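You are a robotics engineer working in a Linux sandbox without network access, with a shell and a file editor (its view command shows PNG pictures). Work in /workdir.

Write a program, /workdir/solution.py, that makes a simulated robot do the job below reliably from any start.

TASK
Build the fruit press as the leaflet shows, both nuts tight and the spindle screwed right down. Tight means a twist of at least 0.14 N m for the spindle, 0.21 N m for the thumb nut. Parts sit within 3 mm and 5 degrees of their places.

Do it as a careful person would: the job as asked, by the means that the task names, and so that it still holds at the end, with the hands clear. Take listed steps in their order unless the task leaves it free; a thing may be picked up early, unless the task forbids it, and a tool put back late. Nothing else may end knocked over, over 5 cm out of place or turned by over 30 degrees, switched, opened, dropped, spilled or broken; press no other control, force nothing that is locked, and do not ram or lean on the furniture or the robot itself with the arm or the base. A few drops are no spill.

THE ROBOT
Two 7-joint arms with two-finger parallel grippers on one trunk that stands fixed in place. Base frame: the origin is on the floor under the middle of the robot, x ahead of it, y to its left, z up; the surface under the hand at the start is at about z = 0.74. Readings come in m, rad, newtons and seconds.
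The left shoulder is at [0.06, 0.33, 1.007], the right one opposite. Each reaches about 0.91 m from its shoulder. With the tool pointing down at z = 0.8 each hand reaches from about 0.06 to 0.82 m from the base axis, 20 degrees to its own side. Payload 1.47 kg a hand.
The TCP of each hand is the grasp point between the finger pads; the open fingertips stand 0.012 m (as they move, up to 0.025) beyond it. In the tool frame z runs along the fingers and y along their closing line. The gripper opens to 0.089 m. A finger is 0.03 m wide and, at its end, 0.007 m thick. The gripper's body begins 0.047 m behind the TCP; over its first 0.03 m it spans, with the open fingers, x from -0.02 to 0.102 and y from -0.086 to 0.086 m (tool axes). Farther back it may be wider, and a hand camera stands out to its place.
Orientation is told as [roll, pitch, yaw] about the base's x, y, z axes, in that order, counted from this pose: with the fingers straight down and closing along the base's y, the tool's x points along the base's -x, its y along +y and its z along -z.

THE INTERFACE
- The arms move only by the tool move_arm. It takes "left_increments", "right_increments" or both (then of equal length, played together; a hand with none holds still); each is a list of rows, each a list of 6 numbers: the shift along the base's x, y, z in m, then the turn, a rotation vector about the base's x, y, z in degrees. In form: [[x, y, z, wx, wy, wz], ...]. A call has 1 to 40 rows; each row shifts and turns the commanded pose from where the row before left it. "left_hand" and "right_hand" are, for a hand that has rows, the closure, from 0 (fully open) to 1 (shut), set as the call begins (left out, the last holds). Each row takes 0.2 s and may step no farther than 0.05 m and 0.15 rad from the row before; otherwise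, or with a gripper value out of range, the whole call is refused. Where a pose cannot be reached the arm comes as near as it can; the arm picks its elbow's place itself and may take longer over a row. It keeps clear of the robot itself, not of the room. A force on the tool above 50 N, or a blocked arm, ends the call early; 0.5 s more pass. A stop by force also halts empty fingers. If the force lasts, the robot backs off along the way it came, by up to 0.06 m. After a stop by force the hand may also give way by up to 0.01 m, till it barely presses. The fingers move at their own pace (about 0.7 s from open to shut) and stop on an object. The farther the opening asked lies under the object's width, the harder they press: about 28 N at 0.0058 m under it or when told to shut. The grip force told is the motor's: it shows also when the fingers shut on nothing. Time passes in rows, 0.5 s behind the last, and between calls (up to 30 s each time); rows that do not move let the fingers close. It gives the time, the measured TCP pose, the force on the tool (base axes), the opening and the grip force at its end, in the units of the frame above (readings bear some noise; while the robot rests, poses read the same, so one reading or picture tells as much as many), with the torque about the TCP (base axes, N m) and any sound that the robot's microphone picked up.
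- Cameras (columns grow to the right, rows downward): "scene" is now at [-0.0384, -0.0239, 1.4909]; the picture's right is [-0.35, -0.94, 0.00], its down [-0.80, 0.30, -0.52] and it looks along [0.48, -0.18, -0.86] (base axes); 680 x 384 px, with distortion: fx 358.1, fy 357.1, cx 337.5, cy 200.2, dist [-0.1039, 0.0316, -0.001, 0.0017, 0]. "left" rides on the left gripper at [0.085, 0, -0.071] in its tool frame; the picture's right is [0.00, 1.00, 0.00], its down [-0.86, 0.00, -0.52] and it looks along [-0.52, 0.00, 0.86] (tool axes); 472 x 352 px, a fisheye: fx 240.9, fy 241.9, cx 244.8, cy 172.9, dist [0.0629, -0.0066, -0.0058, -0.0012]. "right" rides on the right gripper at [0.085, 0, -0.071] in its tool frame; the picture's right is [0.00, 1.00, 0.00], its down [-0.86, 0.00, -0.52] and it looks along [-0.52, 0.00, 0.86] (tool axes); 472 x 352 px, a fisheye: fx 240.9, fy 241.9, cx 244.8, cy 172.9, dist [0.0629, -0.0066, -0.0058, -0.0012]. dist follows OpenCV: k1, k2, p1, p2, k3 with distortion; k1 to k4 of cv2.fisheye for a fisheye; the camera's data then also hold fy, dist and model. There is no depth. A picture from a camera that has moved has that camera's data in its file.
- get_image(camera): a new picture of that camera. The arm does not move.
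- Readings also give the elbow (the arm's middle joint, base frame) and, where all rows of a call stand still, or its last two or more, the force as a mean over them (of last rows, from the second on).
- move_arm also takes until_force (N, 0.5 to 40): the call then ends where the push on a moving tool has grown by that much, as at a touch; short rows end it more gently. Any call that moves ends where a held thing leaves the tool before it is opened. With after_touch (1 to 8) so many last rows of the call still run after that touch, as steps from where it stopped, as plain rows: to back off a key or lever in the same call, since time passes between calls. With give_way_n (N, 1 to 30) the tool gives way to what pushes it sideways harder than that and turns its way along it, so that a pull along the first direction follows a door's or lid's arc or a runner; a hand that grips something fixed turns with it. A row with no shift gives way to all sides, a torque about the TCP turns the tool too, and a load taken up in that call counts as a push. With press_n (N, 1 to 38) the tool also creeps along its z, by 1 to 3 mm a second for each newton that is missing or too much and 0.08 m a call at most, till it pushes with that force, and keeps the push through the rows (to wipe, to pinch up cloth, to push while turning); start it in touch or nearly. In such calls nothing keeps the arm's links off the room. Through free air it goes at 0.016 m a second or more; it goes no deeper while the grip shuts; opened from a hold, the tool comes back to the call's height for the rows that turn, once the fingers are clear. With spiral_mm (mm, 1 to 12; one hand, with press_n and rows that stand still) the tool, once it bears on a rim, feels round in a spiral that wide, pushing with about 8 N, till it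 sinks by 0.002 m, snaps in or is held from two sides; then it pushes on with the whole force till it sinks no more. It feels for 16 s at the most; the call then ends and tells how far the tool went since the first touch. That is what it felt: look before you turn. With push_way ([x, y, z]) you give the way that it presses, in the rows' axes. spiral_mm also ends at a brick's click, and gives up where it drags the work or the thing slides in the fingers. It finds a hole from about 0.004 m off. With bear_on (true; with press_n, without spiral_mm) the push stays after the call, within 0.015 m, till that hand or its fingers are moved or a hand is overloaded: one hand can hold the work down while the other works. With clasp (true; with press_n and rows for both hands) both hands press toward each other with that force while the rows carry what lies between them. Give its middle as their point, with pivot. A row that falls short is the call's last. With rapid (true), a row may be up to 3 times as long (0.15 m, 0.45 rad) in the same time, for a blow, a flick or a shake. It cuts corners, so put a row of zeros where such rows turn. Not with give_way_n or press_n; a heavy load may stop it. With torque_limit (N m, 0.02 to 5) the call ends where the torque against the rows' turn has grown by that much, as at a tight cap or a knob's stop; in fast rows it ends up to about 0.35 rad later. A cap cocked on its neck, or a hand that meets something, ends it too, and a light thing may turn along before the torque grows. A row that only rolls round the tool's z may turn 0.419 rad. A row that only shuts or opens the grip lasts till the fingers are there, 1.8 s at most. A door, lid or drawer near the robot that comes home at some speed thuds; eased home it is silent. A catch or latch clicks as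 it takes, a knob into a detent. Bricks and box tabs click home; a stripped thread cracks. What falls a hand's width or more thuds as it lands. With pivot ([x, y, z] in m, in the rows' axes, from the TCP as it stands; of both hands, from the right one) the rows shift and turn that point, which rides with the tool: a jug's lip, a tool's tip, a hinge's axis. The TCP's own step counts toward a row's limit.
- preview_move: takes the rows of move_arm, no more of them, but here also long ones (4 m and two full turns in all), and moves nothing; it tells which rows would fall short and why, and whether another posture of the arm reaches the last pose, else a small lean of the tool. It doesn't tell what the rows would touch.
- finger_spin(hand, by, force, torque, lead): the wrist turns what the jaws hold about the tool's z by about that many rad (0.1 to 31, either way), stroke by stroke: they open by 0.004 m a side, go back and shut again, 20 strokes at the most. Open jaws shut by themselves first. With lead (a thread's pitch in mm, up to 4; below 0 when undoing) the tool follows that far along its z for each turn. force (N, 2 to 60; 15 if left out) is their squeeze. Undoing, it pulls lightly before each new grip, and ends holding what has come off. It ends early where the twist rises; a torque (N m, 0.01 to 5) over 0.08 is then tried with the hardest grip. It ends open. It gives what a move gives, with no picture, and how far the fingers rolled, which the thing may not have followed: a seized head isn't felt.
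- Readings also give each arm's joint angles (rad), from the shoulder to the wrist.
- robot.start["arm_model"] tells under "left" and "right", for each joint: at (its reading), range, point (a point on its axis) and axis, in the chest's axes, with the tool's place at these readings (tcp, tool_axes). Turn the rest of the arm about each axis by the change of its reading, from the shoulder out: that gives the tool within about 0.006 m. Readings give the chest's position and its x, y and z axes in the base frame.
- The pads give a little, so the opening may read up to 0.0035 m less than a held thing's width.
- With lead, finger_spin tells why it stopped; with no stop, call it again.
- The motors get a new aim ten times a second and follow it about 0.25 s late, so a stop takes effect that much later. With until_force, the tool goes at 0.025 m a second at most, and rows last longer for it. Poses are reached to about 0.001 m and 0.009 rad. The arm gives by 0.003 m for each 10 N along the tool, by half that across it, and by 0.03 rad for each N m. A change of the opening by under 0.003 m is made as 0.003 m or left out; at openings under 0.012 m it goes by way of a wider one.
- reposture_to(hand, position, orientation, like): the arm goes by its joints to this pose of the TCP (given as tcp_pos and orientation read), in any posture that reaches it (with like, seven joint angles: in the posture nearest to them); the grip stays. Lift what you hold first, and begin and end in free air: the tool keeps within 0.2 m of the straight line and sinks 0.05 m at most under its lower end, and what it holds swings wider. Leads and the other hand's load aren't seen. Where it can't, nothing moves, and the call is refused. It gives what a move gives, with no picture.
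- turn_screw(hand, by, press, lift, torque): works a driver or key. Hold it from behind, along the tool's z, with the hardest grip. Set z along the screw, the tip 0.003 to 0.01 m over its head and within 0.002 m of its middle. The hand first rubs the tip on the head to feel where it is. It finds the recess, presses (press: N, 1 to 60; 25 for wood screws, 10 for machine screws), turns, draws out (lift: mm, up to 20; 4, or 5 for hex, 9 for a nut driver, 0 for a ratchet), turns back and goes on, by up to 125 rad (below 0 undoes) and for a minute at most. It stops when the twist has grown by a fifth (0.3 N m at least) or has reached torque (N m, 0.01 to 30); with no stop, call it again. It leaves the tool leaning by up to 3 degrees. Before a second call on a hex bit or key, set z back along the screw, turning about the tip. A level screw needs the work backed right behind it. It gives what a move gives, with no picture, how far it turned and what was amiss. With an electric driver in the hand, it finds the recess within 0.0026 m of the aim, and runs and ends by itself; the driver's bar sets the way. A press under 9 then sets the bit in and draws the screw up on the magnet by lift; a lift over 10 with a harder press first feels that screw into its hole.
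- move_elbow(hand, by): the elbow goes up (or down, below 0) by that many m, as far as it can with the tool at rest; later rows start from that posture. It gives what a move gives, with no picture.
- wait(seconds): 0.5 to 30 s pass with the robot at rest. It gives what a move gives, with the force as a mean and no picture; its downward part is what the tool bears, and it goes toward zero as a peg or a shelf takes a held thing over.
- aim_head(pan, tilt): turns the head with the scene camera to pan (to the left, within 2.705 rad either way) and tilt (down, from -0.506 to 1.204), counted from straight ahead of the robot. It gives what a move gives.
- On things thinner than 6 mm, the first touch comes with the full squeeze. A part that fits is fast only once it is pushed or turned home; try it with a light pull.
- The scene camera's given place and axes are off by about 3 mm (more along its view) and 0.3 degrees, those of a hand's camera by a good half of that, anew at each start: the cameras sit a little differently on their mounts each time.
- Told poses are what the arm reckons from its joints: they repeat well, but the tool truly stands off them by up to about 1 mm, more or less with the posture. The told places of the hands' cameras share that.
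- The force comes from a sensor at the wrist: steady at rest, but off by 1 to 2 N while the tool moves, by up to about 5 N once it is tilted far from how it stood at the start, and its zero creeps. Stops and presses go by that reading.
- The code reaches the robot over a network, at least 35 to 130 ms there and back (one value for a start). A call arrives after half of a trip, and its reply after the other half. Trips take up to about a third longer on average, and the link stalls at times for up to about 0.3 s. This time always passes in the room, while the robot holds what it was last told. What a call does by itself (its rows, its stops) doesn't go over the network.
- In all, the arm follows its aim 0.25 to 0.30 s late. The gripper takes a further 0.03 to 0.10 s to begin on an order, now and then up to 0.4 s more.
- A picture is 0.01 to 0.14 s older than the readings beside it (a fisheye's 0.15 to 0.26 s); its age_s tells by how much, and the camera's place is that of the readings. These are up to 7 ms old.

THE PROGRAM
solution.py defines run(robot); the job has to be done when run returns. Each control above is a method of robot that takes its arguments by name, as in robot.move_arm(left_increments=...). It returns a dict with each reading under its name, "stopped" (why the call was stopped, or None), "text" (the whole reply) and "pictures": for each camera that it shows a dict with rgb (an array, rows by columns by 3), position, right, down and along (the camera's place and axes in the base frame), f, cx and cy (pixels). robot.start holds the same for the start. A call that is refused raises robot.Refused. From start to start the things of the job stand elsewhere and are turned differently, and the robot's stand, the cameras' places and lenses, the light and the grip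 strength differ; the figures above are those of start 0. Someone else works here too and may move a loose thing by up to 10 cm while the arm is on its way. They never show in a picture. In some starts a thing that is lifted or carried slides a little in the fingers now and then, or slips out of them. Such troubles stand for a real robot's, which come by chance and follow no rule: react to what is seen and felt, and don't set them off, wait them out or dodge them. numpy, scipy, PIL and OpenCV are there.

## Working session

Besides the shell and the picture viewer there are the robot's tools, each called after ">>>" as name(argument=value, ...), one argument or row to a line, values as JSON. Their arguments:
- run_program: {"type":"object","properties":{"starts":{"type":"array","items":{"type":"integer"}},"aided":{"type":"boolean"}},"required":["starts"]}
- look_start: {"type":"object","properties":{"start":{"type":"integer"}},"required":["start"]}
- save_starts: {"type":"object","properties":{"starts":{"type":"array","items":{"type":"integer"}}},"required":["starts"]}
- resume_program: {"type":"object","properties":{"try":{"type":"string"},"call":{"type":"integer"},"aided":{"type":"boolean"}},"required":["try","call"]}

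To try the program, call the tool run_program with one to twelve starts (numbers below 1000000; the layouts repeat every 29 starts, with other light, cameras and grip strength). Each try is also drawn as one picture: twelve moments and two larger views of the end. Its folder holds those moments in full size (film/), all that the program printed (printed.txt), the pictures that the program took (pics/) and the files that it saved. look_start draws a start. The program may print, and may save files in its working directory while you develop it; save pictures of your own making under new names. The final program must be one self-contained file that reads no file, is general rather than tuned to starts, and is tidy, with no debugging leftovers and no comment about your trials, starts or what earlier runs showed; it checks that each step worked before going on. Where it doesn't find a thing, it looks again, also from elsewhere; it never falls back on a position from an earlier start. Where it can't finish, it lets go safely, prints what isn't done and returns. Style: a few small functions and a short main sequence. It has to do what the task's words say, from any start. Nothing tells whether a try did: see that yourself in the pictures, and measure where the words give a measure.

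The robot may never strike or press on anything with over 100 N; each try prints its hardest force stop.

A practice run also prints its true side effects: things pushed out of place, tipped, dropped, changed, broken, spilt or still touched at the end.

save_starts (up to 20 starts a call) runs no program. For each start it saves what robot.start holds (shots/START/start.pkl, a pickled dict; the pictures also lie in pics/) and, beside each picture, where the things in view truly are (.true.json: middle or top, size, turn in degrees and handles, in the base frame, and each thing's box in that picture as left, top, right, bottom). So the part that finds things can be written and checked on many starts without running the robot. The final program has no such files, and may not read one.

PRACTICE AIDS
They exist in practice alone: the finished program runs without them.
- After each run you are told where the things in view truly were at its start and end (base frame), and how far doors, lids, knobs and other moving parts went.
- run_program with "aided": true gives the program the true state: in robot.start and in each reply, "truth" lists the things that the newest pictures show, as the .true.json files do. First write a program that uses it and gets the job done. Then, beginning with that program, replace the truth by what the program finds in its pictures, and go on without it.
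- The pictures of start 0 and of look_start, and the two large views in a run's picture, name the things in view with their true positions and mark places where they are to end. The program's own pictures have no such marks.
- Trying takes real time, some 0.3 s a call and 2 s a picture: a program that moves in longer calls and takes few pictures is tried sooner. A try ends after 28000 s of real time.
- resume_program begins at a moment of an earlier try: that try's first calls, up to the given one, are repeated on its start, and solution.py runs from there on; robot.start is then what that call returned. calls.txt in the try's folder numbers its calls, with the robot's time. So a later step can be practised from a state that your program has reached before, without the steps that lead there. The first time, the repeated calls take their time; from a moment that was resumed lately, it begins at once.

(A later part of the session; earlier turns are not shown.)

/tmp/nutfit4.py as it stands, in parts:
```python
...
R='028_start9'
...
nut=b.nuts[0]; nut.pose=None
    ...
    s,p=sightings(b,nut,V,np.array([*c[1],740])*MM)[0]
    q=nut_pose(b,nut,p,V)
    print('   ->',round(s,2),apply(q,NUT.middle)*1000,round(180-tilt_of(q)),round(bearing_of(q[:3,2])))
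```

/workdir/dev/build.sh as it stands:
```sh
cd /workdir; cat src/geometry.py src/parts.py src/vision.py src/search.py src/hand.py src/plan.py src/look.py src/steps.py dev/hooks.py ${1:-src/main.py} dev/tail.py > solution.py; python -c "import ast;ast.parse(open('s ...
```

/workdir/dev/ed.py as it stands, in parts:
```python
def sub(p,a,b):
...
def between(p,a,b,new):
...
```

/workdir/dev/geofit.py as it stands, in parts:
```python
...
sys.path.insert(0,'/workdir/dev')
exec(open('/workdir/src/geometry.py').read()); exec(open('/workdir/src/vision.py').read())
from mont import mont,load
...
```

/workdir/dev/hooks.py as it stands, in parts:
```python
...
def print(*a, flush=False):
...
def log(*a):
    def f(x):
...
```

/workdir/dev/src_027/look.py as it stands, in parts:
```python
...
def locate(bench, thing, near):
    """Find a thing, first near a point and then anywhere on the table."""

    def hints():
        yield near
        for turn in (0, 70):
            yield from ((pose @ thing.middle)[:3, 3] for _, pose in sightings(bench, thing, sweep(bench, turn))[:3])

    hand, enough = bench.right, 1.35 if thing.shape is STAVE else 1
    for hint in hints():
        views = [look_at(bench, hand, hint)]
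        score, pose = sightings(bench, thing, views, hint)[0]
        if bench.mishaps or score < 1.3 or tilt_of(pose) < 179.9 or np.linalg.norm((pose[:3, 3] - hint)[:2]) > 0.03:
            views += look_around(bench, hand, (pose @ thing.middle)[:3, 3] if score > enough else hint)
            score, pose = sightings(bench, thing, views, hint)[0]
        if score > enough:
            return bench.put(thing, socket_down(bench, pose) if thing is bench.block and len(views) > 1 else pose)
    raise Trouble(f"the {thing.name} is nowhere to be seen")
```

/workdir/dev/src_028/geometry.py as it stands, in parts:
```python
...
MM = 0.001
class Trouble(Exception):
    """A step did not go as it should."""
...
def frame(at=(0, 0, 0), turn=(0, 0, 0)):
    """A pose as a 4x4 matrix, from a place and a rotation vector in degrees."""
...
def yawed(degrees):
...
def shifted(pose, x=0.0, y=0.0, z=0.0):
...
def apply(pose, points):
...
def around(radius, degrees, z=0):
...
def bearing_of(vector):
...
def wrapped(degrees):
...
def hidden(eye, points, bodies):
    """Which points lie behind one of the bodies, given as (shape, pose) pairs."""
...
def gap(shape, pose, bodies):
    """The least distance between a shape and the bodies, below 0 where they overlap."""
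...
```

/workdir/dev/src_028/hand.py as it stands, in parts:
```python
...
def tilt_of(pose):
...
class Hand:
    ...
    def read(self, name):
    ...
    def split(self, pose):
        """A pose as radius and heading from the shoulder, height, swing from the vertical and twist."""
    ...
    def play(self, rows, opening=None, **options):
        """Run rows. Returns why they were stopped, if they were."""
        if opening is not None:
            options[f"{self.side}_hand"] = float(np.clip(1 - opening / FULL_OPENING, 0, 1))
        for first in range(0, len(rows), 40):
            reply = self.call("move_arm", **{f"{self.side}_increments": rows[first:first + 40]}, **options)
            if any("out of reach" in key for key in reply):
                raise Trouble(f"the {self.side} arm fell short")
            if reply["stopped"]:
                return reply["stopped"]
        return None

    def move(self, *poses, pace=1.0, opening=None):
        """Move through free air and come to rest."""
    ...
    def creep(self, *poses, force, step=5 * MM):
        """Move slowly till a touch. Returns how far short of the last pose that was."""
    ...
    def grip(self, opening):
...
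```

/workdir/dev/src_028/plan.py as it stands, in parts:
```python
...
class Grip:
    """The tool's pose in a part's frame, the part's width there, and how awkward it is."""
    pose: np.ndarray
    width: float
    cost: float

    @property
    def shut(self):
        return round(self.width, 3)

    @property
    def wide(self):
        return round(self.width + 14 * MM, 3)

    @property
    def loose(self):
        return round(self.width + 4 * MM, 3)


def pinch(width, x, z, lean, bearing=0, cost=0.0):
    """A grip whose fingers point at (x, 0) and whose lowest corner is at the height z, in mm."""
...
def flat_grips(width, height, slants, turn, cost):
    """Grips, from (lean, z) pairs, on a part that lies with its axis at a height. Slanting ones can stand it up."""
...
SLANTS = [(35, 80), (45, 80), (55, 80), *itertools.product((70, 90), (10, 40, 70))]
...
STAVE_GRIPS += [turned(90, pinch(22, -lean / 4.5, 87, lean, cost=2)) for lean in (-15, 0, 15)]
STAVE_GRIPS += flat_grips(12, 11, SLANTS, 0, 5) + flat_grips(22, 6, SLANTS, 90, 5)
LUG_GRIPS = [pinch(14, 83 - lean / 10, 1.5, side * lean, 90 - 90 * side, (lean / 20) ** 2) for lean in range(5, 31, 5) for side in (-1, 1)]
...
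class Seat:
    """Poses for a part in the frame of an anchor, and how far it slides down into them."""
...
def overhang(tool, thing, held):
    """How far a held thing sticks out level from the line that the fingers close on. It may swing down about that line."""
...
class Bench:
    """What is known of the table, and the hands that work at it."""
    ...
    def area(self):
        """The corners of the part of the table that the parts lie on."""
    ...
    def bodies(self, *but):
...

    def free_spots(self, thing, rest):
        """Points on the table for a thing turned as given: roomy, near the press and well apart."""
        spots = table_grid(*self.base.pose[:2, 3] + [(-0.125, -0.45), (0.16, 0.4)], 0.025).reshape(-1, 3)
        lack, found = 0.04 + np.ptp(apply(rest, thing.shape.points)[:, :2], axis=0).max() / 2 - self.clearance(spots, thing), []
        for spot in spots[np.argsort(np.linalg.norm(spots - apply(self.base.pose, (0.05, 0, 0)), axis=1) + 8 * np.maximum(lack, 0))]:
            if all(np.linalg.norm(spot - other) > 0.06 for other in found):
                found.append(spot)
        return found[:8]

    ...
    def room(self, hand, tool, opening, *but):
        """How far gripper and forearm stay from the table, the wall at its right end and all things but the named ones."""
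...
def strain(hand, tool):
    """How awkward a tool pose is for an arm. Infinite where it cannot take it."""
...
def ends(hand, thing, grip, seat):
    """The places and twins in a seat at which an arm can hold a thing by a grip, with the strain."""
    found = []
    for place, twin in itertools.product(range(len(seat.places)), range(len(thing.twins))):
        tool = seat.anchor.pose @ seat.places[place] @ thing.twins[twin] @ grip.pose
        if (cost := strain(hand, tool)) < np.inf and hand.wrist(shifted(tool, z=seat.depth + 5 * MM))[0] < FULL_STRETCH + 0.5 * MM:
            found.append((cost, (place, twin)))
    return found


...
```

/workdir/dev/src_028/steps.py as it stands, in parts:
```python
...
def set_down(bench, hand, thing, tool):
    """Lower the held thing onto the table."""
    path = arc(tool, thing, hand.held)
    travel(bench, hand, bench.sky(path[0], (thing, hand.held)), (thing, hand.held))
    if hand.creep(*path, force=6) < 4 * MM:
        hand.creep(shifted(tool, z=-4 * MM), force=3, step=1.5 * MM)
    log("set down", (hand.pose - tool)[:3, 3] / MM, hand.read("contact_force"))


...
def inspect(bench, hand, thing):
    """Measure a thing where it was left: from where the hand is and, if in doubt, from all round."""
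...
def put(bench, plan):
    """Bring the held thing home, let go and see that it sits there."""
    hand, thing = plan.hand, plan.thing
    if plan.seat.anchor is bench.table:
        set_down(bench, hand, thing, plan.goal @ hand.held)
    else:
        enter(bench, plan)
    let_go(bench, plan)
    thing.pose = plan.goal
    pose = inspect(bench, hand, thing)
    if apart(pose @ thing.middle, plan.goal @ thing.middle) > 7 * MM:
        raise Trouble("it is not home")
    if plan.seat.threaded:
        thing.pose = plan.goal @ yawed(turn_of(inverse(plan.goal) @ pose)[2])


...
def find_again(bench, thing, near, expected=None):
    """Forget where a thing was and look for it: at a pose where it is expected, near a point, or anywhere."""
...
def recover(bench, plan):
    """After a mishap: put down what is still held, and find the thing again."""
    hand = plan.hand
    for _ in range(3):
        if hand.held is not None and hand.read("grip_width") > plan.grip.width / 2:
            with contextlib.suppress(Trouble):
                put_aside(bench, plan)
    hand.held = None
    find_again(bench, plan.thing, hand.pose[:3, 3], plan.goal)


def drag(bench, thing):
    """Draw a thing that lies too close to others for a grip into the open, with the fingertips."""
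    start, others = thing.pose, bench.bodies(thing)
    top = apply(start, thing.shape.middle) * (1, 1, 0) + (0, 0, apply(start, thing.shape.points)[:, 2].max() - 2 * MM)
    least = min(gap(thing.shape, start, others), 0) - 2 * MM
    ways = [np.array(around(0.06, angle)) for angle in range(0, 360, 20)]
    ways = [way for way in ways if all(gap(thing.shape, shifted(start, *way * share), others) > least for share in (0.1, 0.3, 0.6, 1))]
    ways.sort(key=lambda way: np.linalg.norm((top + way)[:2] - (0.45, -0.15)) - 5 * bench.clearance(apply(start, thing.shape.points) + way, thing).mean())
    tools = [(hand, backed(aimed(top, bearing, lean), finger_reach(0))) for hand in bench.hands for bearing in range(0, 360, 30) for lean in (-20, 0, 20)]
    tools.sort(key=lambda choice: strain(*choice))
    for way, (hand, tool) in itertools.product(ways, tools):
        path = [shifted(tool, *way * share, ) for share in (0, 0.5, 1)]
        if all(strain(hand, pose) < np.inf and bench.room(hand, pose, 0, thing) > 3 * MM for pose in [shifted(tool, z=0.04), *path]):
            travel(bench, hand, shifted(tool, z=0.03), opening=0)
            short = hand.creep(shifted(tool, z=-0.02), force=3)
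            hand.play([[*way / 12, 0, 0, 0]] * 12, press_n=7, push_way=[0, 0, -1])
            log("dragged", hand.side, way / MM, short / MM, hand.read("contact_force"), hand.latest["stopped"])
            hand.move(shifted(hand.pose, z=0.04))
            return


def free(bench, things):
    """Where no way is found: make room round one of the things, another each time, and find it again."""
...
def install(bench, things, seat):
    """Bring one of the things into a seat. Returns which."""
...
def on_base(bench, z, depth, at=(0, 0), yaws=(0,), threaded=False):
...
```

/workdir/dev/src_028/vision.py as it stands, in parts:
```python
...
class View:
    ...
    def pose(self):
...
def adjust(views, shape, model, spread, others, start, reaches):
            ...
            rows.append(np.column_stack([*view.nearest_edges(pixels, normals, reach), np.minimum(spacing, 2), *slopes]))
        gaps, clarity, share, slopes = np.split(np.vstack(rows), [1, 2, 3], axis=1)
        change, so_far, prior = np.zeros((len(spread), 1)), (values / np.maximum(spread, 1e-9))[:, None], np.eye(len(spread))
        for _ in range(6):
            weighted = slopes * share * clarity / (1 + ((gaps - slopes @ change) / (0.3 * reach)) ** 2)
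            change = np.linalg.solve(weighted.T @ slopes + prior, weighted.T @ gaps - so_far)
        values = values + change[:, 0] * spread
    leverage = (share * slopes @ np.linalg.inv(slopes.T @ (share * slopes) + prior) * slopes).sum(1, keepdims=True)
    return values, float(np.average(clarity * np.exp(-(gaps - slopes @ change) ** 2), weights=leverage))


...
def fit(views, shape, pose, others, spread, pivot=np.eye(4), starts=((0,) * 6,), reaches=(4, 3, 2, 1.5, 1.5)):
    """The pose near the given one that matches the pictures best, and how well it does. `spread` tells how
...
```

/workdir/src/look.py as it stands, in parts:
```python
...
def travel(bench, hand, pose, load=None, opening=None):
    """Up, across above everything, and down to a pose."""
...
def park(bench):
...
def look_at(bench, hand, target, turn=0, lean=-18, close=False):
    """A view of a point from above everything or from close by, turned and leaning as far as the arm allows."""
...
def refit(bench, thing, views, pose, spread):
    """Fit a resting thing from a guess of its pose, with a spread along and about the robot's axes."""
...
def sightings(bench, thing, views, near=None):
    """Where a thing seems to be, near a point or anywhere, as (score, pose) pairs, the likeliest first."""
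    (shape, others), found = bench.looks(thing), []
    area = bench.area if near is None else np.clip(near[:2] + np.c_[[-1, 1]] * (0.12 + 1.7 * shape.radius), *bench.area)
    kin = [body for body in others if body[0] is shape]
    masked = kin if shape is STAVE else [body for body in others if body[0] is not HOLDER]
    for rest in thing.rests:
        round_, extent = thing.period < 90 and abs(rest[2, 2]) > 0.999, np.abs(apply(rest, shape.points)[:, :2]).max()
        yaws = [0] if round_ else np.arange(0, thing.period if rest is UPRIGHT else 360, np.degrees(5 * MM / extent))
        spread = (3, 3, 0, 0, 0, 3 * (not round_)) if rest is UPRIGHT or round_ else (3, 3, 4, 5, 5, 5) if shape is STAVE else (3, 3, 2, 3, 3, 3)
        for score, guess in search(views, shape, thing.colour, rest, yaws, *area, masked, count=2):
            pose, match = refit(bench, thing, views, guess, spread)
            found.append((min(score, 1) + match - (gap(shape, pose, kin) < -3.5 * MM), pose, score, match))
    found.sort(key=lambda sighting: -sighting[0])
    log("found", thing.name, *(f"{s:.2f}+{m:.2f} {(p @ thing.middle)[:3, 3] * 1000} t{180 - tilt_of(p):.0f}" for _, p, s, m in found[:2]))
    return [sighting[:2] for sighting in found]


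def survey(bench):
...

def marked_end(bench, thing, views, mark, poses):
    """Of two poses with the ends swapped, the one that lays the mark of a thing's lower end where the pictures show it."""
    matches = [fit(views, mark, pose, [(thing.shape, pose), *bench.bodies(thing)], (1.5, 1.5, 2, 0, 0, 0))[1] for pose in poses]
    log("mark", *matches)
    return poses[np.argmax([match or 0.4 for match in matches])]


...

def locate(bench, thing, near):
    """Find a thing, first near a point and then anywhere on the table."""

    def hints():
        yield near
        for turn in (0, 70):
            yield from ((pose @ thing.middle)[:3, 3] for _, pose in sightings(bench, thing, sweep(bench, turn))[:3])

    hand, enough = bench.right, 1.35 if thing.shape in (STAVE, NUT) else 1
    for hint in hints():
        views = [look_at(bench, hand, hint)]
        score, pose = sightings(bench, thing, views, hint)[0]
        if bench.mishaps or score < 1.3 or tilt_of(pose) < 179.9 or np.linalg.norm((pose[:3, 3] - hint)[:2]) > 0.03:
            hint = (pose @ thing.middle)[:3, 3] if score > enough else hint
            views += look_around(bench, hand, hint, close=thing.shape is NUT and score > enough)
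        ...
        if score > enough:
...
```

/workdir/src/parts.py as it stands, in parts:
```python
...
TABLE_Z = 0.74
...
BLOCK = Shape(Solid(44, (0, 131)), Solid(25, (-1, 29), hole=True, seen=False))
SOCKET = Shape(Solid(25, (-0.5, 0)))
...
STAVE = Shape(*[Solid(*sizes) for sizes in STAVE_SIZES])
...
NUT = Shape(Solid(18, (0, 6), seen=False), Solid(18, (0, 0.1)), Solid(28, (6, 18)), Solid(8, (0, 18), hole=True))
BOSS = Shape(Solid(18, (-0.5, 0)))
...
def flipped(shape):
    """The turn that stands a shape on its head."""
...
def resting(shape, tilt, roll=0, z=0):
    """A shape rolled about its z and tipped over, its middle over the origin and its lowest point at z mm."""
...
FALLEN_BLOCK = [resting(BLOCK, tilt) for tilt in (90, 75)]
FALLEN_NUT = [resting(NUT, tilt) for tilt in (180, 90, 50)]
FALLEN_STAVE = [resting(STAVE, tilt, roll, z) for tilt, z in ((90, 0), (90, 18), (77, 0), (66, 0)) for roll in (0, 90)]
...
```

```bash
cd /workdir; python - <<'EOF'
import sys; sys.path.insert(0,'dev')
from ed import *
between('look.py','def marked_end','def locate','''def mark_match(bench, thing, views, mark, pose):
    """How well the mark on a thing's lower end shows at a pose. Middling where it would be hidden."""
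    return fit(views, mark, pose, [(thing.shape, pose), *bench.bodies(thing)], (1, 1, 1.5, 0, 0, 0))[1] or 0.4


def block_pose(bench, pose):
    """The block's pose, or that with its ends swapped: whichever lays its socket where the pictures show one."""
    hand, poses, views = bench.right, (pose, pose @ flipped(BLOCK)), []
    for end in poses:
        turn = wrapped(bearing_of(-end[:3, 2]) - bearing_of(end[:3, 3] - hand.shoulder))
        views += [look_at(bench, hand, end[:3, 3], turn * (tilt_of(end) > 45), 20)] if tilt_of(end) < 135 else []
    return max(poses, key=lambda end: mark_match(bench, bench.block, views, SOCKET, end))


def nut_pose(bench, nut, pose, views):
    """Of all the ways a nut can rest where it was seen, the one that its edges and its boss bear out."""
    spot, found = np.r_[apply(pose, NUT.middle)[:2], TABLE_Z], []
    for rest in nut.rests:
        lying = abs(rest[2, 2]) < 0.9
        for yaw in range(0, 360, 20) if lying else [0]:
            found.append(refit(bench, nut, views, frame(spot, (0, 0, yaw)) @ rest, (3, 3, lying, lying, lying, 6 * lying)))
    found = [(pose, match + mark_match(bench, nut, views, BOSS, pose) / 2) for pose, match in found]
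    log("nut", *[f"{m:.2f} t{180 - tilt_of(p):.0f} b{bearing_of(p[:3, 2]):.0f}" for p, m in sorted(found, key=lambda f: -f[1])[:5]])
    return max(found, key=lambda pair: pair[1])[0]


''')
sub('vision.py','weights=leverage))','weights=leverage + 1e-12))')
EOF
sed -i 's/    q=nut_pose(b,nut,p,V)/    t0=time.time(); q=nut_pose(b,nut,p,V); print("   time",time.time()-t0)/' /tmp/nutfit4.py
OMP_NUM_THREADS=1 python -u /tmp/nutfit4.py
```

```text
s1
    found thumb nut 0.89+0.65 [ 557.5904 -121.9302  754.2136] t89 0.96+0.34 [ 559.726  -124.6985  749.    ] t0
    nut 1.05 t89 b-90 1.00 t90 b-88 0.99 t90 b-90 0.75 t47 b-95 0.69 t51 b-11
   time 9.931383848190308
   -> 1.54 [ 557.5939 -121.9437  754.2078] 89 -90
s2
    found thumb nut 0.83+0.53 [320.5146  37.3358 754.3146] t93 0.84+0.34 [318.3633  35.1359 749.    ] t0
    nut 0.70 t52 b126 0.69 t53 b140 0.69 t50 b44 0.68 t90 b15 0.66 t51 b110
   time 9.90410304069519
   -> 1.36 [321.4837  34.8961 752.7628] 52 126
s3
    found thumb nut 0.82+0.45 [ 563.8971 -116.4381  752.6913] t46 0.91+0.34 [ 564.8945 -117.2468  749.    ] t0
    nut 0.93 t90 b-93 0.87 t89 b-94 0.74 t51 b-91 0.74 t50 b-60 0.74 t50 b-123
   time 10.092468738555908
   -> 1.27 [ 563.181  -114.9117  754.0015] 90 -93
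f1
    found thumb nut 0.94+0.57 [ 560.1557 -124.6994  754.9048] t79 0.83+0.59 [ 558.5685 -123.8766  752.682 ] t47
    nut 1.08 t90 b-89 1.06 t90 b-90 1.01 t50 b-87 0.89 t50 b-152 0.89 t50 b-120
   time 6.97079873085022
   -> 1.5 [ 558.6693 -122.052   754.5429] 90 -89
f2
    found thumb nut 0.97+0.52 [ 567.1484 -122.6255  749.    ] t0 0.93+0.55 [ 566.9523 -122.7342  755.1246] t80
    nut 1.12 t89 b-93 1.12 t90 b-92 0.94 t51 b-94 0.93 t50 b-39 0.93 t50 b-152
   time 6.851488828659058
   -> 1.49 [ 567.622  -119.4597  754.3008] 89 -93
up
    found thumb nut 1.42+0.75 [543.2067 -45.6151 749.    ] t0 0.91+0.43 [541.7061 -46.3288 752.708 ] t50
    nut 0.95 t0 b0 0.85 t50 b18 0.81 t51 b-2 0.81 t51 b90 0.81 t51 b31
   time 9.218912363052368
   -> 1.75 [543.2056 -45.6155 749.    ] 0 0
down1
    found thumb nut 1.16+0.57 [541.7616 -45.7548 749.    ] t180 1.18+0.45 [542.1425 -45.307  749.    ] t0
    nut 0.90 t51 b111 0.89 t52 b93 0.88 t180 b-90 0.86 t49 b-50 0.83 t50 b-27
   time 10.200247526168823
   -> 1.57 [542.089  -46.8416 752.7008] 51 111
down2
    found thumb nut 1.16+0.55 [586.0769 -81.388  749.    ] t180 1.19+0.51 [586.1128 -80.2584 749.    ] t0
    nut 0.90 t53 b96 0.87 t180 b-90 0.86 t52 b169 0.85 t54 b129 0.84 t53 b114
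   time 9.92736530303955
   -> 1.55 [586.4753 -82.4442 752.8797] 53 96
down3
    found thumb nut 1.16+0.52 [580.5484   6.8802 749.    ] t180 1.05+0.42 [580.7632   8.1976 749.    ] t0
    nut 0.85 t180 b-90 0.82 t87 b152 0.81 t49 b10 0.80 t51 b48 0.79 t90 b92
   time 9.80122447013855
   -> 1.52 [580.5539   6.8757 749.    ] 180 -90
downfar
    found thumb nut 1.18+0.67 [538.3776 -49.7122 749.    ] t180 1.37+0.66 [538.3808 -49.4566 749.    ] t0
    nut 1.05 t50 b-29 1.04 t50 b-49 1.04 t50 b-18 1.02 t180 b-90 0.98 t50 b-60
   time 7.4632017612457275
   -> 1.67 [537.2165 -48.6854 752.6478] 50 -29
```

```bash
cd /workdir; python - <<'EOF'
import sys; sys.path.insert(0,'dev')
from ed import *
between('look.py','def nut_pose','def locate','''def nut_pose(bench, nut, pose, views):
    """Of all the ways a nut can rest with its head where it was seen, the one that its edges and its boss bear out."""
    head, found = (0, 0, 12 * MM), []
    for rest in nut.rests:
        lying = abs(rest[2, 2]) < 0.9
        for guess in (yawed(yaw) @ rest for yaw in (range(0, 360, 20) if lying else [0])):
            guess = shifted(guess, *(apply(pose, head) - apply(guess, head))[:2], TABLE_Z)
            seen, match = refit(bench, nut, views, guess, (3, 3, lying, lying, lying, 6 * lying))
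            found.append((match + mark_match(bench, nut, views, BOSS, seen) / 2 - 0.15 * lying, seen))
    log("nut", *[f"{m:.2f} t{180 - tilt_of(p):.0f} b{bearing_of(p[:3, 2]):.0f}" for m, p in sorted(found, key=lambda f: -f[0])[:5]])
    return max(found, key=lambda sighting: sighting[0])[1]


''')
sub('parts.py','for tilt in (180, 90, 50)]','for tilt in (180, 90)]')
EOF
OMP_NUM_THREADS=1 python -u /tmp/nutfit4.py
```

```text
s1
    found thumb nut 0.89+0.65 [ 557.5904 -121.9302  754.2136] t89 0.96+0.34 [ 559.726  -124.6985  749.    ] t0
    nut 0.90 t89 b-90 0.86 t89 b-89 0.84 t89 b-90 0.65 t180 b-90 0.56 t0 b0
   time 5.771666526794434
   -> 1.54 [ 557.585  -121.9447  754.2106] 89 -90
s2
    found thumb nut 0.83+0.53 [320.5146  37.3358 754.3146] t93 0.84+0.34 [318.3633  35.1359 749.    ] t0
    nut 0.96 t88 b87 0.95 t88 b87 0.95 t88 b88 0.68 t180 b-90 0.55 t92 b177
   time 5.83098292350769
   -> 1.36 [319.9333  31.7051 754.0065] 88 87
s3
    found thumb nut 0.91+0.34 [ 564.8945 -117.2468  749.    ] t0 0.85+0.39 [ 562.2733 -120.2218  754.9899] t90
    nut 0.77 t90 b-93 0.61 t180 b-90 0.61 t87 b-99 0.60 t89 b-89 0.58 t88 b-10
   time 5.479819059371948
   -> 1.25 [ 563.3623 -114.9229  754.0013] 90 -93
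f1
    found thumb nut 0.94+0.57 [ 560.1557 -124.6994  754.9048] t79 0.97+0.44 [ 559.2356 -126.0235  749.    ] t0
    nut 0.91 t90 b-90 0.90 t91 b-89 0.75 t89 b-10 0.74 t90 b-54 0.72 t180 b-90
   time 4.307616949081421
   -> 1.5 [ 558.7174 -122.0158  754.5116] 90 -90
f2
    found thumb nut 0.97+0.52 [ 567.1484 -122.6255  749.    ] t0 0.93+0.55 [ 566.9523 -122.7342  755.1246] t80
    nut 0.99 t90 b-91 0.98 t89 b-93 0.97 t90 b-92 0.80 t180 b-90 0.72 t0 b0
   time 4.45191764831543
   -> 1.49 [ 567.444  -119.454   754.2925] 90 -91
up
    found thumb nut 1.42+0.75 [543.2067 -45.6151 749.    ] t0 0.90+0.28 [542.9831 -45.5796 749.    ] t180
    nut 0.95 t0 b0 0.54 t88 b69 0.54 t88 b-88 0.50 t88 b-68 0.49 t180 b-90
   time 5.620728492736816
   -> 1.75 [543.2056 -45.6155 749.    ] 0 0
down1
    found thumb nut 1.16+0.57 [541.7616 -45.7548 749.    ] t180 1.18+0.45 [542.1425 -45.307  749.    ] t0
    nut 0.88 t180 b-90 0.64 t0 b0 0.63 t91 b126 0.58 t92 b149 0.54 t91 b-92
   time 6.2195210456848145
   -> 1.57 [541.7631 -45.7512 749.    ] 180 -90
down2
    found thumb nut 1.16+0.55 [586.0769 -81.388  749.    ] t180 1.19+0.51 [586.1128 -80.2584 749.    ] t0
    nut 0.87 t180 b-90 0.71 t0 b0 0.61 t89 b109 0.58 t90 b88 0.58 t91 b130
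   time 6.155580043792725
   -> 1.55 [586.1018 -81.3598 749.    ] 180 -90
down3
    found thumb nut 1.16+0.52 [580.5484   6.8802 749.    ] t180 1.05+0.42 [580.7632   8.1976 749.    ] t0
    nut 0.85 t180 b-90 0.65 t90 b110 0.65 t88 b88 0.63 t91 b149 0.60 t0 b0
   time 5.790921211242676
   -> 1.52 [580.5539   6.8757 749.    ] 180 -90
downfar
    found thumb nut 1.18+0.67 [538.3776 -49.7122 749.    ] t180 1.37+0.66 [538.3808 -49.4566 749.    ] t0
    nut 1.02 t180 b-90 0.86 t0 b0 0.67 t90 b47 0.65 t90 b-118 0.63 t89 b151
   time 4.6671061515808105
   -> 1.67 [538.3766 -49.7125 749.    ] 180 -90
```

```bash
cd /workdir; cat runs/02[3-7]*/log.txt | grep " found " | awk '{for(i=4;i<=NF;i++) if($i ~ /^[0-9.]+\+[0-9.]+$/){name=""; for(j=4;j<i;j++) name=name"_"$j; split($i,a,"+"); print name,a[1],a[2]; break}}' | python -c "
import sys,collections,numpy as np
d=collections.defaultdict(list)
for l in sys.stdin:
    n,a,b=l.split(); d[n].append((float(a),float(b)))
for n,v in d.items():
    v=sorted(v); print(n,len(v),v[:6],'minmatch',sorted(v,key=lambda x:x[1])[:4])
"
```

```text
_base 50 [(0.63, 0.58), (0.64, 0.58), (0.67, 0.46), (0.67, 0.47), (0.67, 0.48), (0.67, 0.49)] minmatch [(0.67, 0.46), (0.67, 0.47), (0.67, 0.48), (0.69, 0.48)]
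_rack 132 [(0.44, 0.59), (0.49, 0.58), (0.5, 0.61), (0.52, 0.64), (0.53, 0.53), (0.53, 0.75)] minmatch [(0.58, 0.5), (0.57, 0.52), (0.61, 0.52), (0.68, 0.52)]
_black_hoop 84 [(0.82, 0.54), (0.84, 0.51), (0.84, 0.53), (0.88, 0.59), (0.89, 0.55), (0.89, 0.6)] minmatch [(0.92, 0.49), (0.84, 0.51), (1.01, 0.52), (1.01, 0.52)]
_red_hoop 80 [(1.06, 0.65), (1.07, 0.61), (1.07, 0.7), (1.08, 0.62), (1.08, 0.65), (1.09, 0.59)] minmatch [(1.09, 0.59), (1.1, 0.6), (1.07, 0.61), (1.08, 0.62)]
_crossbar 81 [(0.79, 0.83), (0.84, 0.83), (0.87, 0.84), (0.92, 0.69), (0.92, 0.76), (0.95, 0.8)] minmatch [(1.03, 0.59), (1.04, 0.64), (1.08, 0.64), (1.08, 0.64)]
_block 99 [(0.58, 0.59), (0.66, 0.58), (0.66, 0.81), (0.79, 0.65), (0.81, 0.57), (0.81, 0.76)] minmatch [(1.03, 0.55), (1.1, 0.56), (0.81, 0.57), (0.66, 0.58)]
_plate 92 [(0.86, 0.6), (0.87, 0.58), (0.87, 0.58), (0.88, 0.57), (0.89, 0.61), (0.9, 0.57)] minmatch [(0.97, 0.46), (0.99, 0.47), (0.98, 0.48), (0.98, 0.48)]
_holder 50 [(0.67, 0.6), (0.69, 0.59), (0.69, 0.6), (0.72, 0.75), (0.73, 0.76), (0.77, 0.59)] minmatch [(0.69, 0.59), (0.77, 0.59), (0.67, 0.6), (0.69, 0.6)]
_thumb_nut 170 [(0.29, 0.8), (0.44, 0.38), (0.48, 0.56), (0.71, 0.72), (1.06, 0.66), (1.17, 0.69)] minmatch [(0.44, 0.38), (0.48, 0.56), (1.23, 0.63), (1.25, 0.65)]
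_spindle 179 [(0.03, 0.39), (0.14, 0.18), (0.19, 0.21), (0.19, 0.36), (0.19, 0.37), (0.19, 0.43)] minmatch [(0.14, 0.18), (0.3, 0.19), (0.33, 0.19), (0.36, 0.2)]
_stave 79 [(0.3, 0.55), (0.38, 0.43), (0.39, 0.54), (0.41, 0.37), (0.41, 0.63), (0.48, 0.58)] minmatch [(0.41, 0.37), (0.55, 0.4), (0.38, 0.43), (0.7, 0.44)]
```

```bash
cd /workdir; cat runs/027*/trace.txt | grep -o "stopped in row[^;\[]*" | sed 's/[0-9.]\+/N/g' | sort | uniq -c | sort -rn | head; cat runs/027*/trace.txt | grep -v "stopped in row" | grep -o "\] [a-z][^\[]* \[" | sed 's/[0-9.]\+/N/g' | sort | uniq -c | sort -rn | head
```

```text
    179 stopped in row N (right hand): the force on the tool changed by as much as was asked
     22 stopped in row N (right hand): it sank and bears again, or is held from two sides
     18 stopped in row N (right hand): the held thing left the tool
      2 stopped in row N (left hand): the force on the tool changed by as much as was asked
     30 ] the twist at the wrist rose to the torque asked for [
```

```bash
cd /workdir; python - <<'EOF'
import sys; sys.path.insert(0,'dev')
from ed import *
sub('look.py','''            found.append((min(score, 1) + match - (gap(shape, pose, kin) < -3.5 * MM), pose, score, match))''',
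'''            unlikely = gap(shape, pose, kin) < -3.5 * MM or shape is NUT and score < 0.65
            found.append((min(score, 1) + match - unlikely, pose, score, match))''')
sub('look.py','1.35 if thing.shape in (STAVE, NUT) else 1','1.35 if thing.shape is STAVE else 1')
sub('hand.py','''            if reply["stopped"]:
                return reply["stopped"]''','''            if "left the tool" in (reply["stopped"] or ""):
                raise Trouble("it has slipped out of the fingers")
            if reply["stopped"]:
                return reply["stopped"]''')
sub('steps.py','''    if hand.creep(*path, force=6) < 4 * MM:
        hand.creep(shifted(tool, z=-4 * MM), force=3, step=1.5 * MM)
''','''    short = hand.creep(*path, force=6)
    if short > 0.04 + np.linalg.norm(overhang(tool, thing, hand.held)):
        raise Trouble("something is in the way")
    if short < 4 * MM:
        hand.creep(shifted(tool, z=-4 * MM), force=3, step=1.5 * MM)
''')
sub('steps.py','''    thing.pose = plan.goal
    pose = inspect(bench, hand, thing)
''','''    thing.pose = plan.goal
    if thing.shape is NUT and not plan.seat.threaded:
        return find_again(bench, thing, None)
    pose = inspect(bench, hand, thing)
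''')
sub('steps.py','find_again(bench, plan.thing, hand.pose[:3, 3], plan.goal)','find_again(bench, plan.thing, hand.pose[:3, 3], plan.goal if plan.seat.depth else None)')
between('steps.py','def drag','def free','''def drag(bench, thing):
    """Draw a thing that lies too close to others for a grip toward a free spot, with the fingertips."""
    start, others, spots = thing.pose, bench.bodies(thing), bench.free_spots(thing, thing.pose)
    top = np.r_[apply(start, thing.shape.middle)[:2], apply(start, thing.shape.points)[:, 2].max() - 2 * MM]
    least = min(gap(thing.shape, start, others), 0) - 2 * MM
    ways = [way for way in np.array([around(0.06, angle) for angle in range(0, 360, 20)])
            if np.all((top + way)[:2] > np.minimum(top[:2], bench.area[0] + 0.08))
            and all(gap(thing.shape, shifted(start, *way * share), others) > least for share in (0.1, 0.3, 0.6, 1))]
    ways.sort(key=lambda way: np.linalg.norm(top + way - spots, axis=1).min())
    tools = [(hand, frame(top, (0, 0, bearing)) @ pinch(0, -0.7 * lean, 0, lean).pose)
             for hand in bench.hands for bearing in range(0, 360, 30) for lean in (-20, 0, 20)]
    for way, (hand, tool) in itertools.product(ways, sorted(tools, key=lambda choice: strain(*choice))):
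        path = [shifted(tool, z=0.04), *(shifted(tool, *way * share) for share in (0, 0.5, 1))]
        if all(strain(hand, pose) < np.inf and bench.room(hand, pose, 0, thing) > 3 * MM for pose in path):
            travel(bench, hand, shifted(tool, z=0.03), opening=0)
            short = hand.creep(shifted(tool, z=-0.02), force=3)
            hand.play([[*way / 12, 0, 0, 0]] * 12, press_n=7, push_way=[0, 0, -1])
            log("dragged", hand.side, way / MM, short / MM, hand.read("contact_force"), hand.latest["stopped"])
            return hand.move(shifted(hand.pose, z=0.04))


''')
sub('plan.py','''    found = []
    for place, twin in itertools.product(range(len(seat.places)), range(len(thing.twins))):
''','''    found = []
    for place, twin in itertools.product(range(len(seat.places)), range(len(thing.twins))) if grip.firm or not seat.depth else ():
''')
sub('plan.py','''    """The tool's pose in a part's frame, the part's width there, and how awkward it is."""
    pose: np.ndarray
    width: float
    cost: float
''','''    """The tool's pose in a part's frame, the part's width there, how awkward it is, and if it serves to fit the part."""
    pose: np.ndarray
    width: float
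    cost: float
    firm: bool = True
''')
sub('plan.py','''flat_grips(12, 11, SLANTS, 0, 5) + flat_grips(22, 6, SLANTS, 90, 5)''','''flat_grips(12, 11, SLANTS, 0, 5) + [dataclasses.replace(grip, firm=False) for grip in flat_grips(22, 6, SLANTS, 90, 5)]''')
EOF
cat dev/off.py; cat /tmp/t13.py
```

```text
import sys; sys.path.insert(0,'/workdir')
import solution as S
from solution import *
import builtins, glob
print=builtins.print
S.print=lambda *a,**k: builtins.print(*a)
class R: start={}
def bench_of(path):
    b=Bench(R); restore(b,path)
    sp=b.spindle; sp.pose=shifted(sp.pose,z=max(0,TABLE_Z-apply(sp.pose,SPINDLE.points)[:,2].min()))
    return b
def sim(b,things,seat,verbose=True):
    out=[]
    for _ in range(4):
        t=time.time(); 
        try: p=next_leg(b,things,seat)
        except Trouble: return None,out+['NONE %.0fs'%(time.time()-t)]
        out.append(desc(p)+' w%.0f'%(p.grip.width*1000)+(' ->%s %s'%(p.seat.anchor.name,p.goal[:2,3]) if p.seat is not seat else '')+' %.1fs'%(time.time()-t)); p.thing.pose=p.goal; b.busy=p.hand
        if p.seat is seat: return p.thing,out
        things=[p.thing]
def whole(b,only=None):
    def one(things,seat,tag):
        th,out=sim(b,things,seat)
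        if th is None: things[0].pose=seat.anchor.pose@seat.places[0]
        if only is None or len(out)>1 or th is None or things[0].name in only: print('  ',things[0].name,tag,' || '.join(out))
        return th or things[0]
    one([b.plate],on_base(b,34,16),''); one([b.block],on_base(b,48,28),'')
    loose=list(b.staves)
    for a in (0, 30, 90, 270, 60, 330, 300, 120, 150, 180, 210, 240):
        ch=loose if a>30 else [s for s in loose if b.staves.index(s) in (2,3,8,9)]
        loose.remove(one(ch,on_base(b,34,16,around(55,a)[:2],[a+90]),a))
    one([b.black_hoop],on_base(b,50,94),''); one([b.red_hoop],on_base(b,126,18),''); one([b.bar],on_base(b,184,30,yaws=[90]),'')
    one([b.nuts[0]],on_base(b,208,6,(0,-100)),''); one([b.nuts[1]],on_base(b,208,6,(0,100)),'')
    one([b.spindle],on_base(b,198,2,yaws=range(0,180,20)),'')
if __name__=='__main__':
    for r in sys.argv[2:]:
        print(r); whole(bench_of(r+'/state_survey.pkl'),None if sys.argv[1]=='all' else sys.argv[1].split(','))
from t11 import *
for k in sys.argv[1:]:
    b,th=load(k); seat=on_base(b,34,16,around(55,180)[:2],[270])
    print(k,'\n    '.join(sim(b,[th],seat)[1]))
```

```bash
cd /workdir; cat > dev/m_rec.py <<'EOF'

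def attempt(tag, f):
    log('=====', tag)
    try: f()
    except Trouble as t: print('FAILED', tag, t)

def to_table(bench, thing, rest, k=0):
    stops = [Seat(bench.table, [frame(spot, (0, 0, yaw)) @ rest for yaw in range(0, 360, 45)], 0) for spot in bench.free_spots(thing, rest)]
    install(bench, [thing], stops[k])

def refind(bench, thing):
    bench.mishaps = [None]
    was = (thing.pose @ thing.middle)[:3, 3]
    find_again(bench, thing, was)
    log('moved', ((thing.pose @ thing.middle)[:3, 3] - was) / MM, 'tilt', 180 - tilt_of(thing.pose))
    bench.mishaps = []

def tip_over(bench, nut):
    for rest in (shifted(FALLEN_NUT[1], z=8 * MM), shifted(resting(NUT, 150), z=6 * MM)):
        to_table(bench, nut, rest, 1)
        refind(bench, nut)

def run(robot):
    bench = Bench(robot)
    survey(bench)
    nut = bench.nuts[0]
    attempt('nut over', lambda: (locate(bench, nut, nut.pose[:3, 3]), tip_over(bench, nut)))
    attempt('nut drag', lambda: (drag(bench, nut), refind(bench, nut)))
    bench.mishaps = [None]
    attempt('nut back', lambda: install(bench, [nut], on_base(bench, 208, 6, (0, -100), threaded=True)))
    locate(bench, bench.rack, bench.rack.pose[:3, 3])
    for k, angle in ((0, 180),):
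        stave = bench.staves[(2, 9)[k]]
        attempt('lay', lambda: (to_table(bench, stave, FALLEN_STAVE[k]), refind(bench, stave)))
        attempt('drag', lambda: (drag(bench, stave), refind(bench, stave)))
        attempt('stand', lambda: install(bench, [stave], on_base(bench, 34, 16, around(55, angle)[:2], [angle + 90])))
    park(bench)
EOF
sh dev/build.sh; cd /tmp; cat t11.py | head -30; OMP_NUM_THREADS=1 timeout 500 python -u /workdir/dev/off.py none 026_start22 026_start3; cd /workdir; sh dev/build.sh dev/m_rec.py
```

```text
import sys; sys.path.insert(0,'/workdir/dev')
from off import *
import pickle
from collections import Counter
D=pickle.load(open('/tmp/fallen.pkl','rb'))
def load(k):
    b=Bench(R)
    for t,p in zip(b.things,D[k][0]): t.pose=p
    return b,b.things[D[k][1]]
def draw(b,th,extra=()):
    im=np.full((420,420,3),255,np.uint8); c=(th.pose@th.middle)[:3,3]
    for t in b.things[1:]:
        if t.pose is None: continue
        for p in apply(t.pose,t.shape.points):
            cv2.circle(im,(int(210-(p[1]-c[1])*1000),int(210-(p[0]-c[0])*1000)),1,(0,0,255) if t is th else (int(min(255,(p[2]-.74)*2000)),100,0),-1)
    return im
if __name__=='__main__':
  ims=[]
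  for k in D:
    b,th=load(k); ims.append(draw(b,th)); cv2.putText(ims[-1],k,(5,20),0,0.7,(0,0,0),2)
    print(k,(th.pose@th.middle)[:3,3],th.pose[:3,2],th.pose[:3,0])
    for h in b.hands:
      for i,g in enumerate(th.grips):
        for c,tw in starts(h,th,g):
            tool=th.pose@th.twins[tw]@g.pose
            r=picking(b,h,th,g,tw)[0]
            if r<np.inf and k in ('23:3','24:5','22:4','24:4'): print('   ',h.side,i,'w%.0f'%(g.width*1000),'l%.0f'%tilt_of(g.pose),'%.1f %.1f'%(c,r))
  ims+= [ims[0]*0]*(8-len(ims))
  cv2.imwrite('/tmp/p.png',np.vstack([np.hstack(ims[:4]),np.hstack(ims[4:])]))
026_start22
   stave 300 l x-4 z87 lean0 c0.7 tw-87/-70 st0.60 w12 ->rack [0.61 0.02] 1.4s || r x0 z99 lean0 c1.7 tw48/23 st0.58 w12 0.4s
   stave 240 l x-4 z87 lean0 c0.7 tw-81/-70 st0.61 w12 ->rack [0.61 0.02] 1.4s || r x0 z99 lean0 c1.7 tw48/-37 st0.58 w12 0.7s
   spindle  r x33 z58 lean0 c8.2 tw1/-35 st0.52 w14 ->table [ 0.65 -0.41] 8.6s || r x-0 z11 lean-64 c3.0 tw47/13 st0.60 w14 1.4s
026_start3
   stave 300 r x-1 z86 lean-15 c0.9 tw33/38 st0.60 w12 ->rack [0.55 0.08] 1.3s || r x0 z99 lean0 c1.7 tw35/17 st0.58 w12 0.4s
   stave 240 l x4 z87 lean0 c0.7 tw-83/-75 st0.55 w12 ->rack [0.55 0.05] 1.5s || r x0 z99 lean0 c1.7 tw37/-44 st0.55 w12 0.9s
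```

>>> run_program(
  starts=[9,24],
  aided=true,
)

```text
start 9: the program ran to its end; ended at 2149 s after 803 calls; force stops 0; side effects: none; picture: runs/029_start9/film.png
truly, at the start (base frame, m): stave middle [0.475, 0.198, 0.801], turned -107.0 degrees; stave middle [0.533, 0.144, 0.801], turned -107.0 degrees; stave middle [0.444, 0.1, 0.801], turned -107.0 degrees; stave middle [0.513, 0.079, 0.801], turned -107.0 degrees; stave middle [0.554, 0.209, 0.801], turned -107.0 degrees; stave middle [0.454, 0.133, 0.801], turned -107.0 degrees; stave middle [0.503, 0.047, 0.801], turned -107.0 degrees; stave middle [0.434, 0.068, 0.801], turned -107.0 degrees; stave middle [0.543, 0.176, 0.801], turned -107.0 degrees; stave middle [0.485, 0.23, 0.801], turned -107.0 degrees; stave middle [0.523, 0.111, 0.801], turned -107.0 degrees; stave middle [0.465, 0.165, 0.801], turned -107.0 degrees; black hoop middle [0.302, 0.175, 0.749], turned -90.0 degrees; red top hoop middle [0.501, -0.348, 0.75], turned 163.0 degrees; pressing plate middle [0.304, -0.587, 0.761], turned -92.0 degrees; pressing block middle [0.543, -0.483, 0.806], turned -90.0 degrees
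truly, at the end (base frame, m): stave middle [0.475, 0.198, 0.801], turned -107.0 degrees; stave middle [0.533, 0.144, 0.801], turned -107.0 degrees; stave middle [0.444, 0.1, 0.801], turned -107.0 degrees; stave middle [0.36, -0.12, 0.829], turned -90.0 degrees; stave middle [0.554, 0.209, 0.801], turned -107.0 degrees; stave middle [0.454, 0.133, 0.801], turned -107.0 degrees; stave middle [0.503, 0.046, 0.801], turned -107.0 degrees; stave middle [0.434, 0.068, 0.801], turned -107.0 degrees; stave middle [0.543, 0.176, 0.801], turned -107.0 degrees; stave middle [0.485, 0.23, 0.801], turned -107.0 degrees; stave middle [0.523, 0.111, 0.801], turned -107.0 degrees; stave middle [0.465, 0.165, 0.801], turned -107.0 degrees; black hoop middle [0.302, 0.175, 0.749], turned -90.0 degrees; red top hoop middle [0.501, -0.348, 0.75], turned 163.0 degrees; pressing plate middle [0.304, -0.587, 0.761], turned -92.0 degrees; pressing block middle [0.543, -0.483, 0.806], turned -90.0 degrees

start 24: the program ran to its end; ended at 684 s after 243 calls; force stops 1, the hardest at 50 N; side effects: none; picture: runs/029_start24/film.png
truly, at the start (base frame, m): stave middle [0.511, 0.142, 0.801], turned -66.0 degrees; stave middle [0.591, 0.14, 0.801], turned -66.0 degrees; stave middle [0.552, 0.049, 0.801], turned -66.0 degrees; stave middle [0.618, 0.077, 0.801], turned -66.0 degrees; stave middle [0.564, 0.202, 0.801], turned -66.0 degrees; stave middle [0.539, 0.08, 0.801], turned -66.0 degrees; stave middle [0.632, 0.046, 0.801], turned -66.0 degrees; stave middle [0.566, 0.017, 0.801], turned -66.0 degrees; stave middle [0.577, 0.171, 0.801], turned -66.0 degrees; stave middle [0.498, 0.173, 0.801], turned -66.0 degrees; stave middle [0.605, 0.109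, 0.801], turned -66.0 degrees; stave middle [0.525, 0.111, 0.801], turned -66.0 degrees; black hoop middle [0.353, 0.169, 0.749], turned -98.0 degrees; red top hoop middle [0.58, -0.297, 0.75], turned 88.0 degrees; pressing plate middle [0.625, -0.454, 0.761], turned 12.0 degrees; pressing block middle [0.442, -0.341, 0.806], turned 123.0 degrees
truly, at the end (base frame, m): stave middle [0.511, 0.142, 0.801], turned -66.0 degrees; stave middle [0.591, 0.14, 0.801], turned -66.0 degrees; stave middle [0.552, 0.049, 0.801], turned -66.0 degrees; stave middle [0.41, -0.12, 0.829], turned -91.0 degrees; stave middle [0.564, 0.202, 0.801], turned -66.0 degrees; stave middle [0.539, 0.08, 0.801], turned -66.0 degrees; stave middle [0.632, 0.046, 0.801], turned -66.0 degrees; stave middle [0.566, 0.017, 0.801], turned -66.0 degrees; stave middle [0.577, 0.171, 0.801], turned -66.0 degrees; stave middle [0.498, 0.173, 0.801], turned -66.0 degrees; stave middle [0.605, 0.109, 0.801], turned -66.0 degrees; stave middle [0.525, 0.111, 0.801], turned -66.0 degrees; black hoop middle [0.353, 0.169, 0.749], turned -98.0 degrees; red top hoop middle [0.58, -0.297, 0.75], turned 88.0 degrees; pressing plate middle [0.625, -0.454, 0.761], turned 12.0 degrees; pressing block middle [0.442, -0.341, 0.806], turned 123.0 degrees
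```

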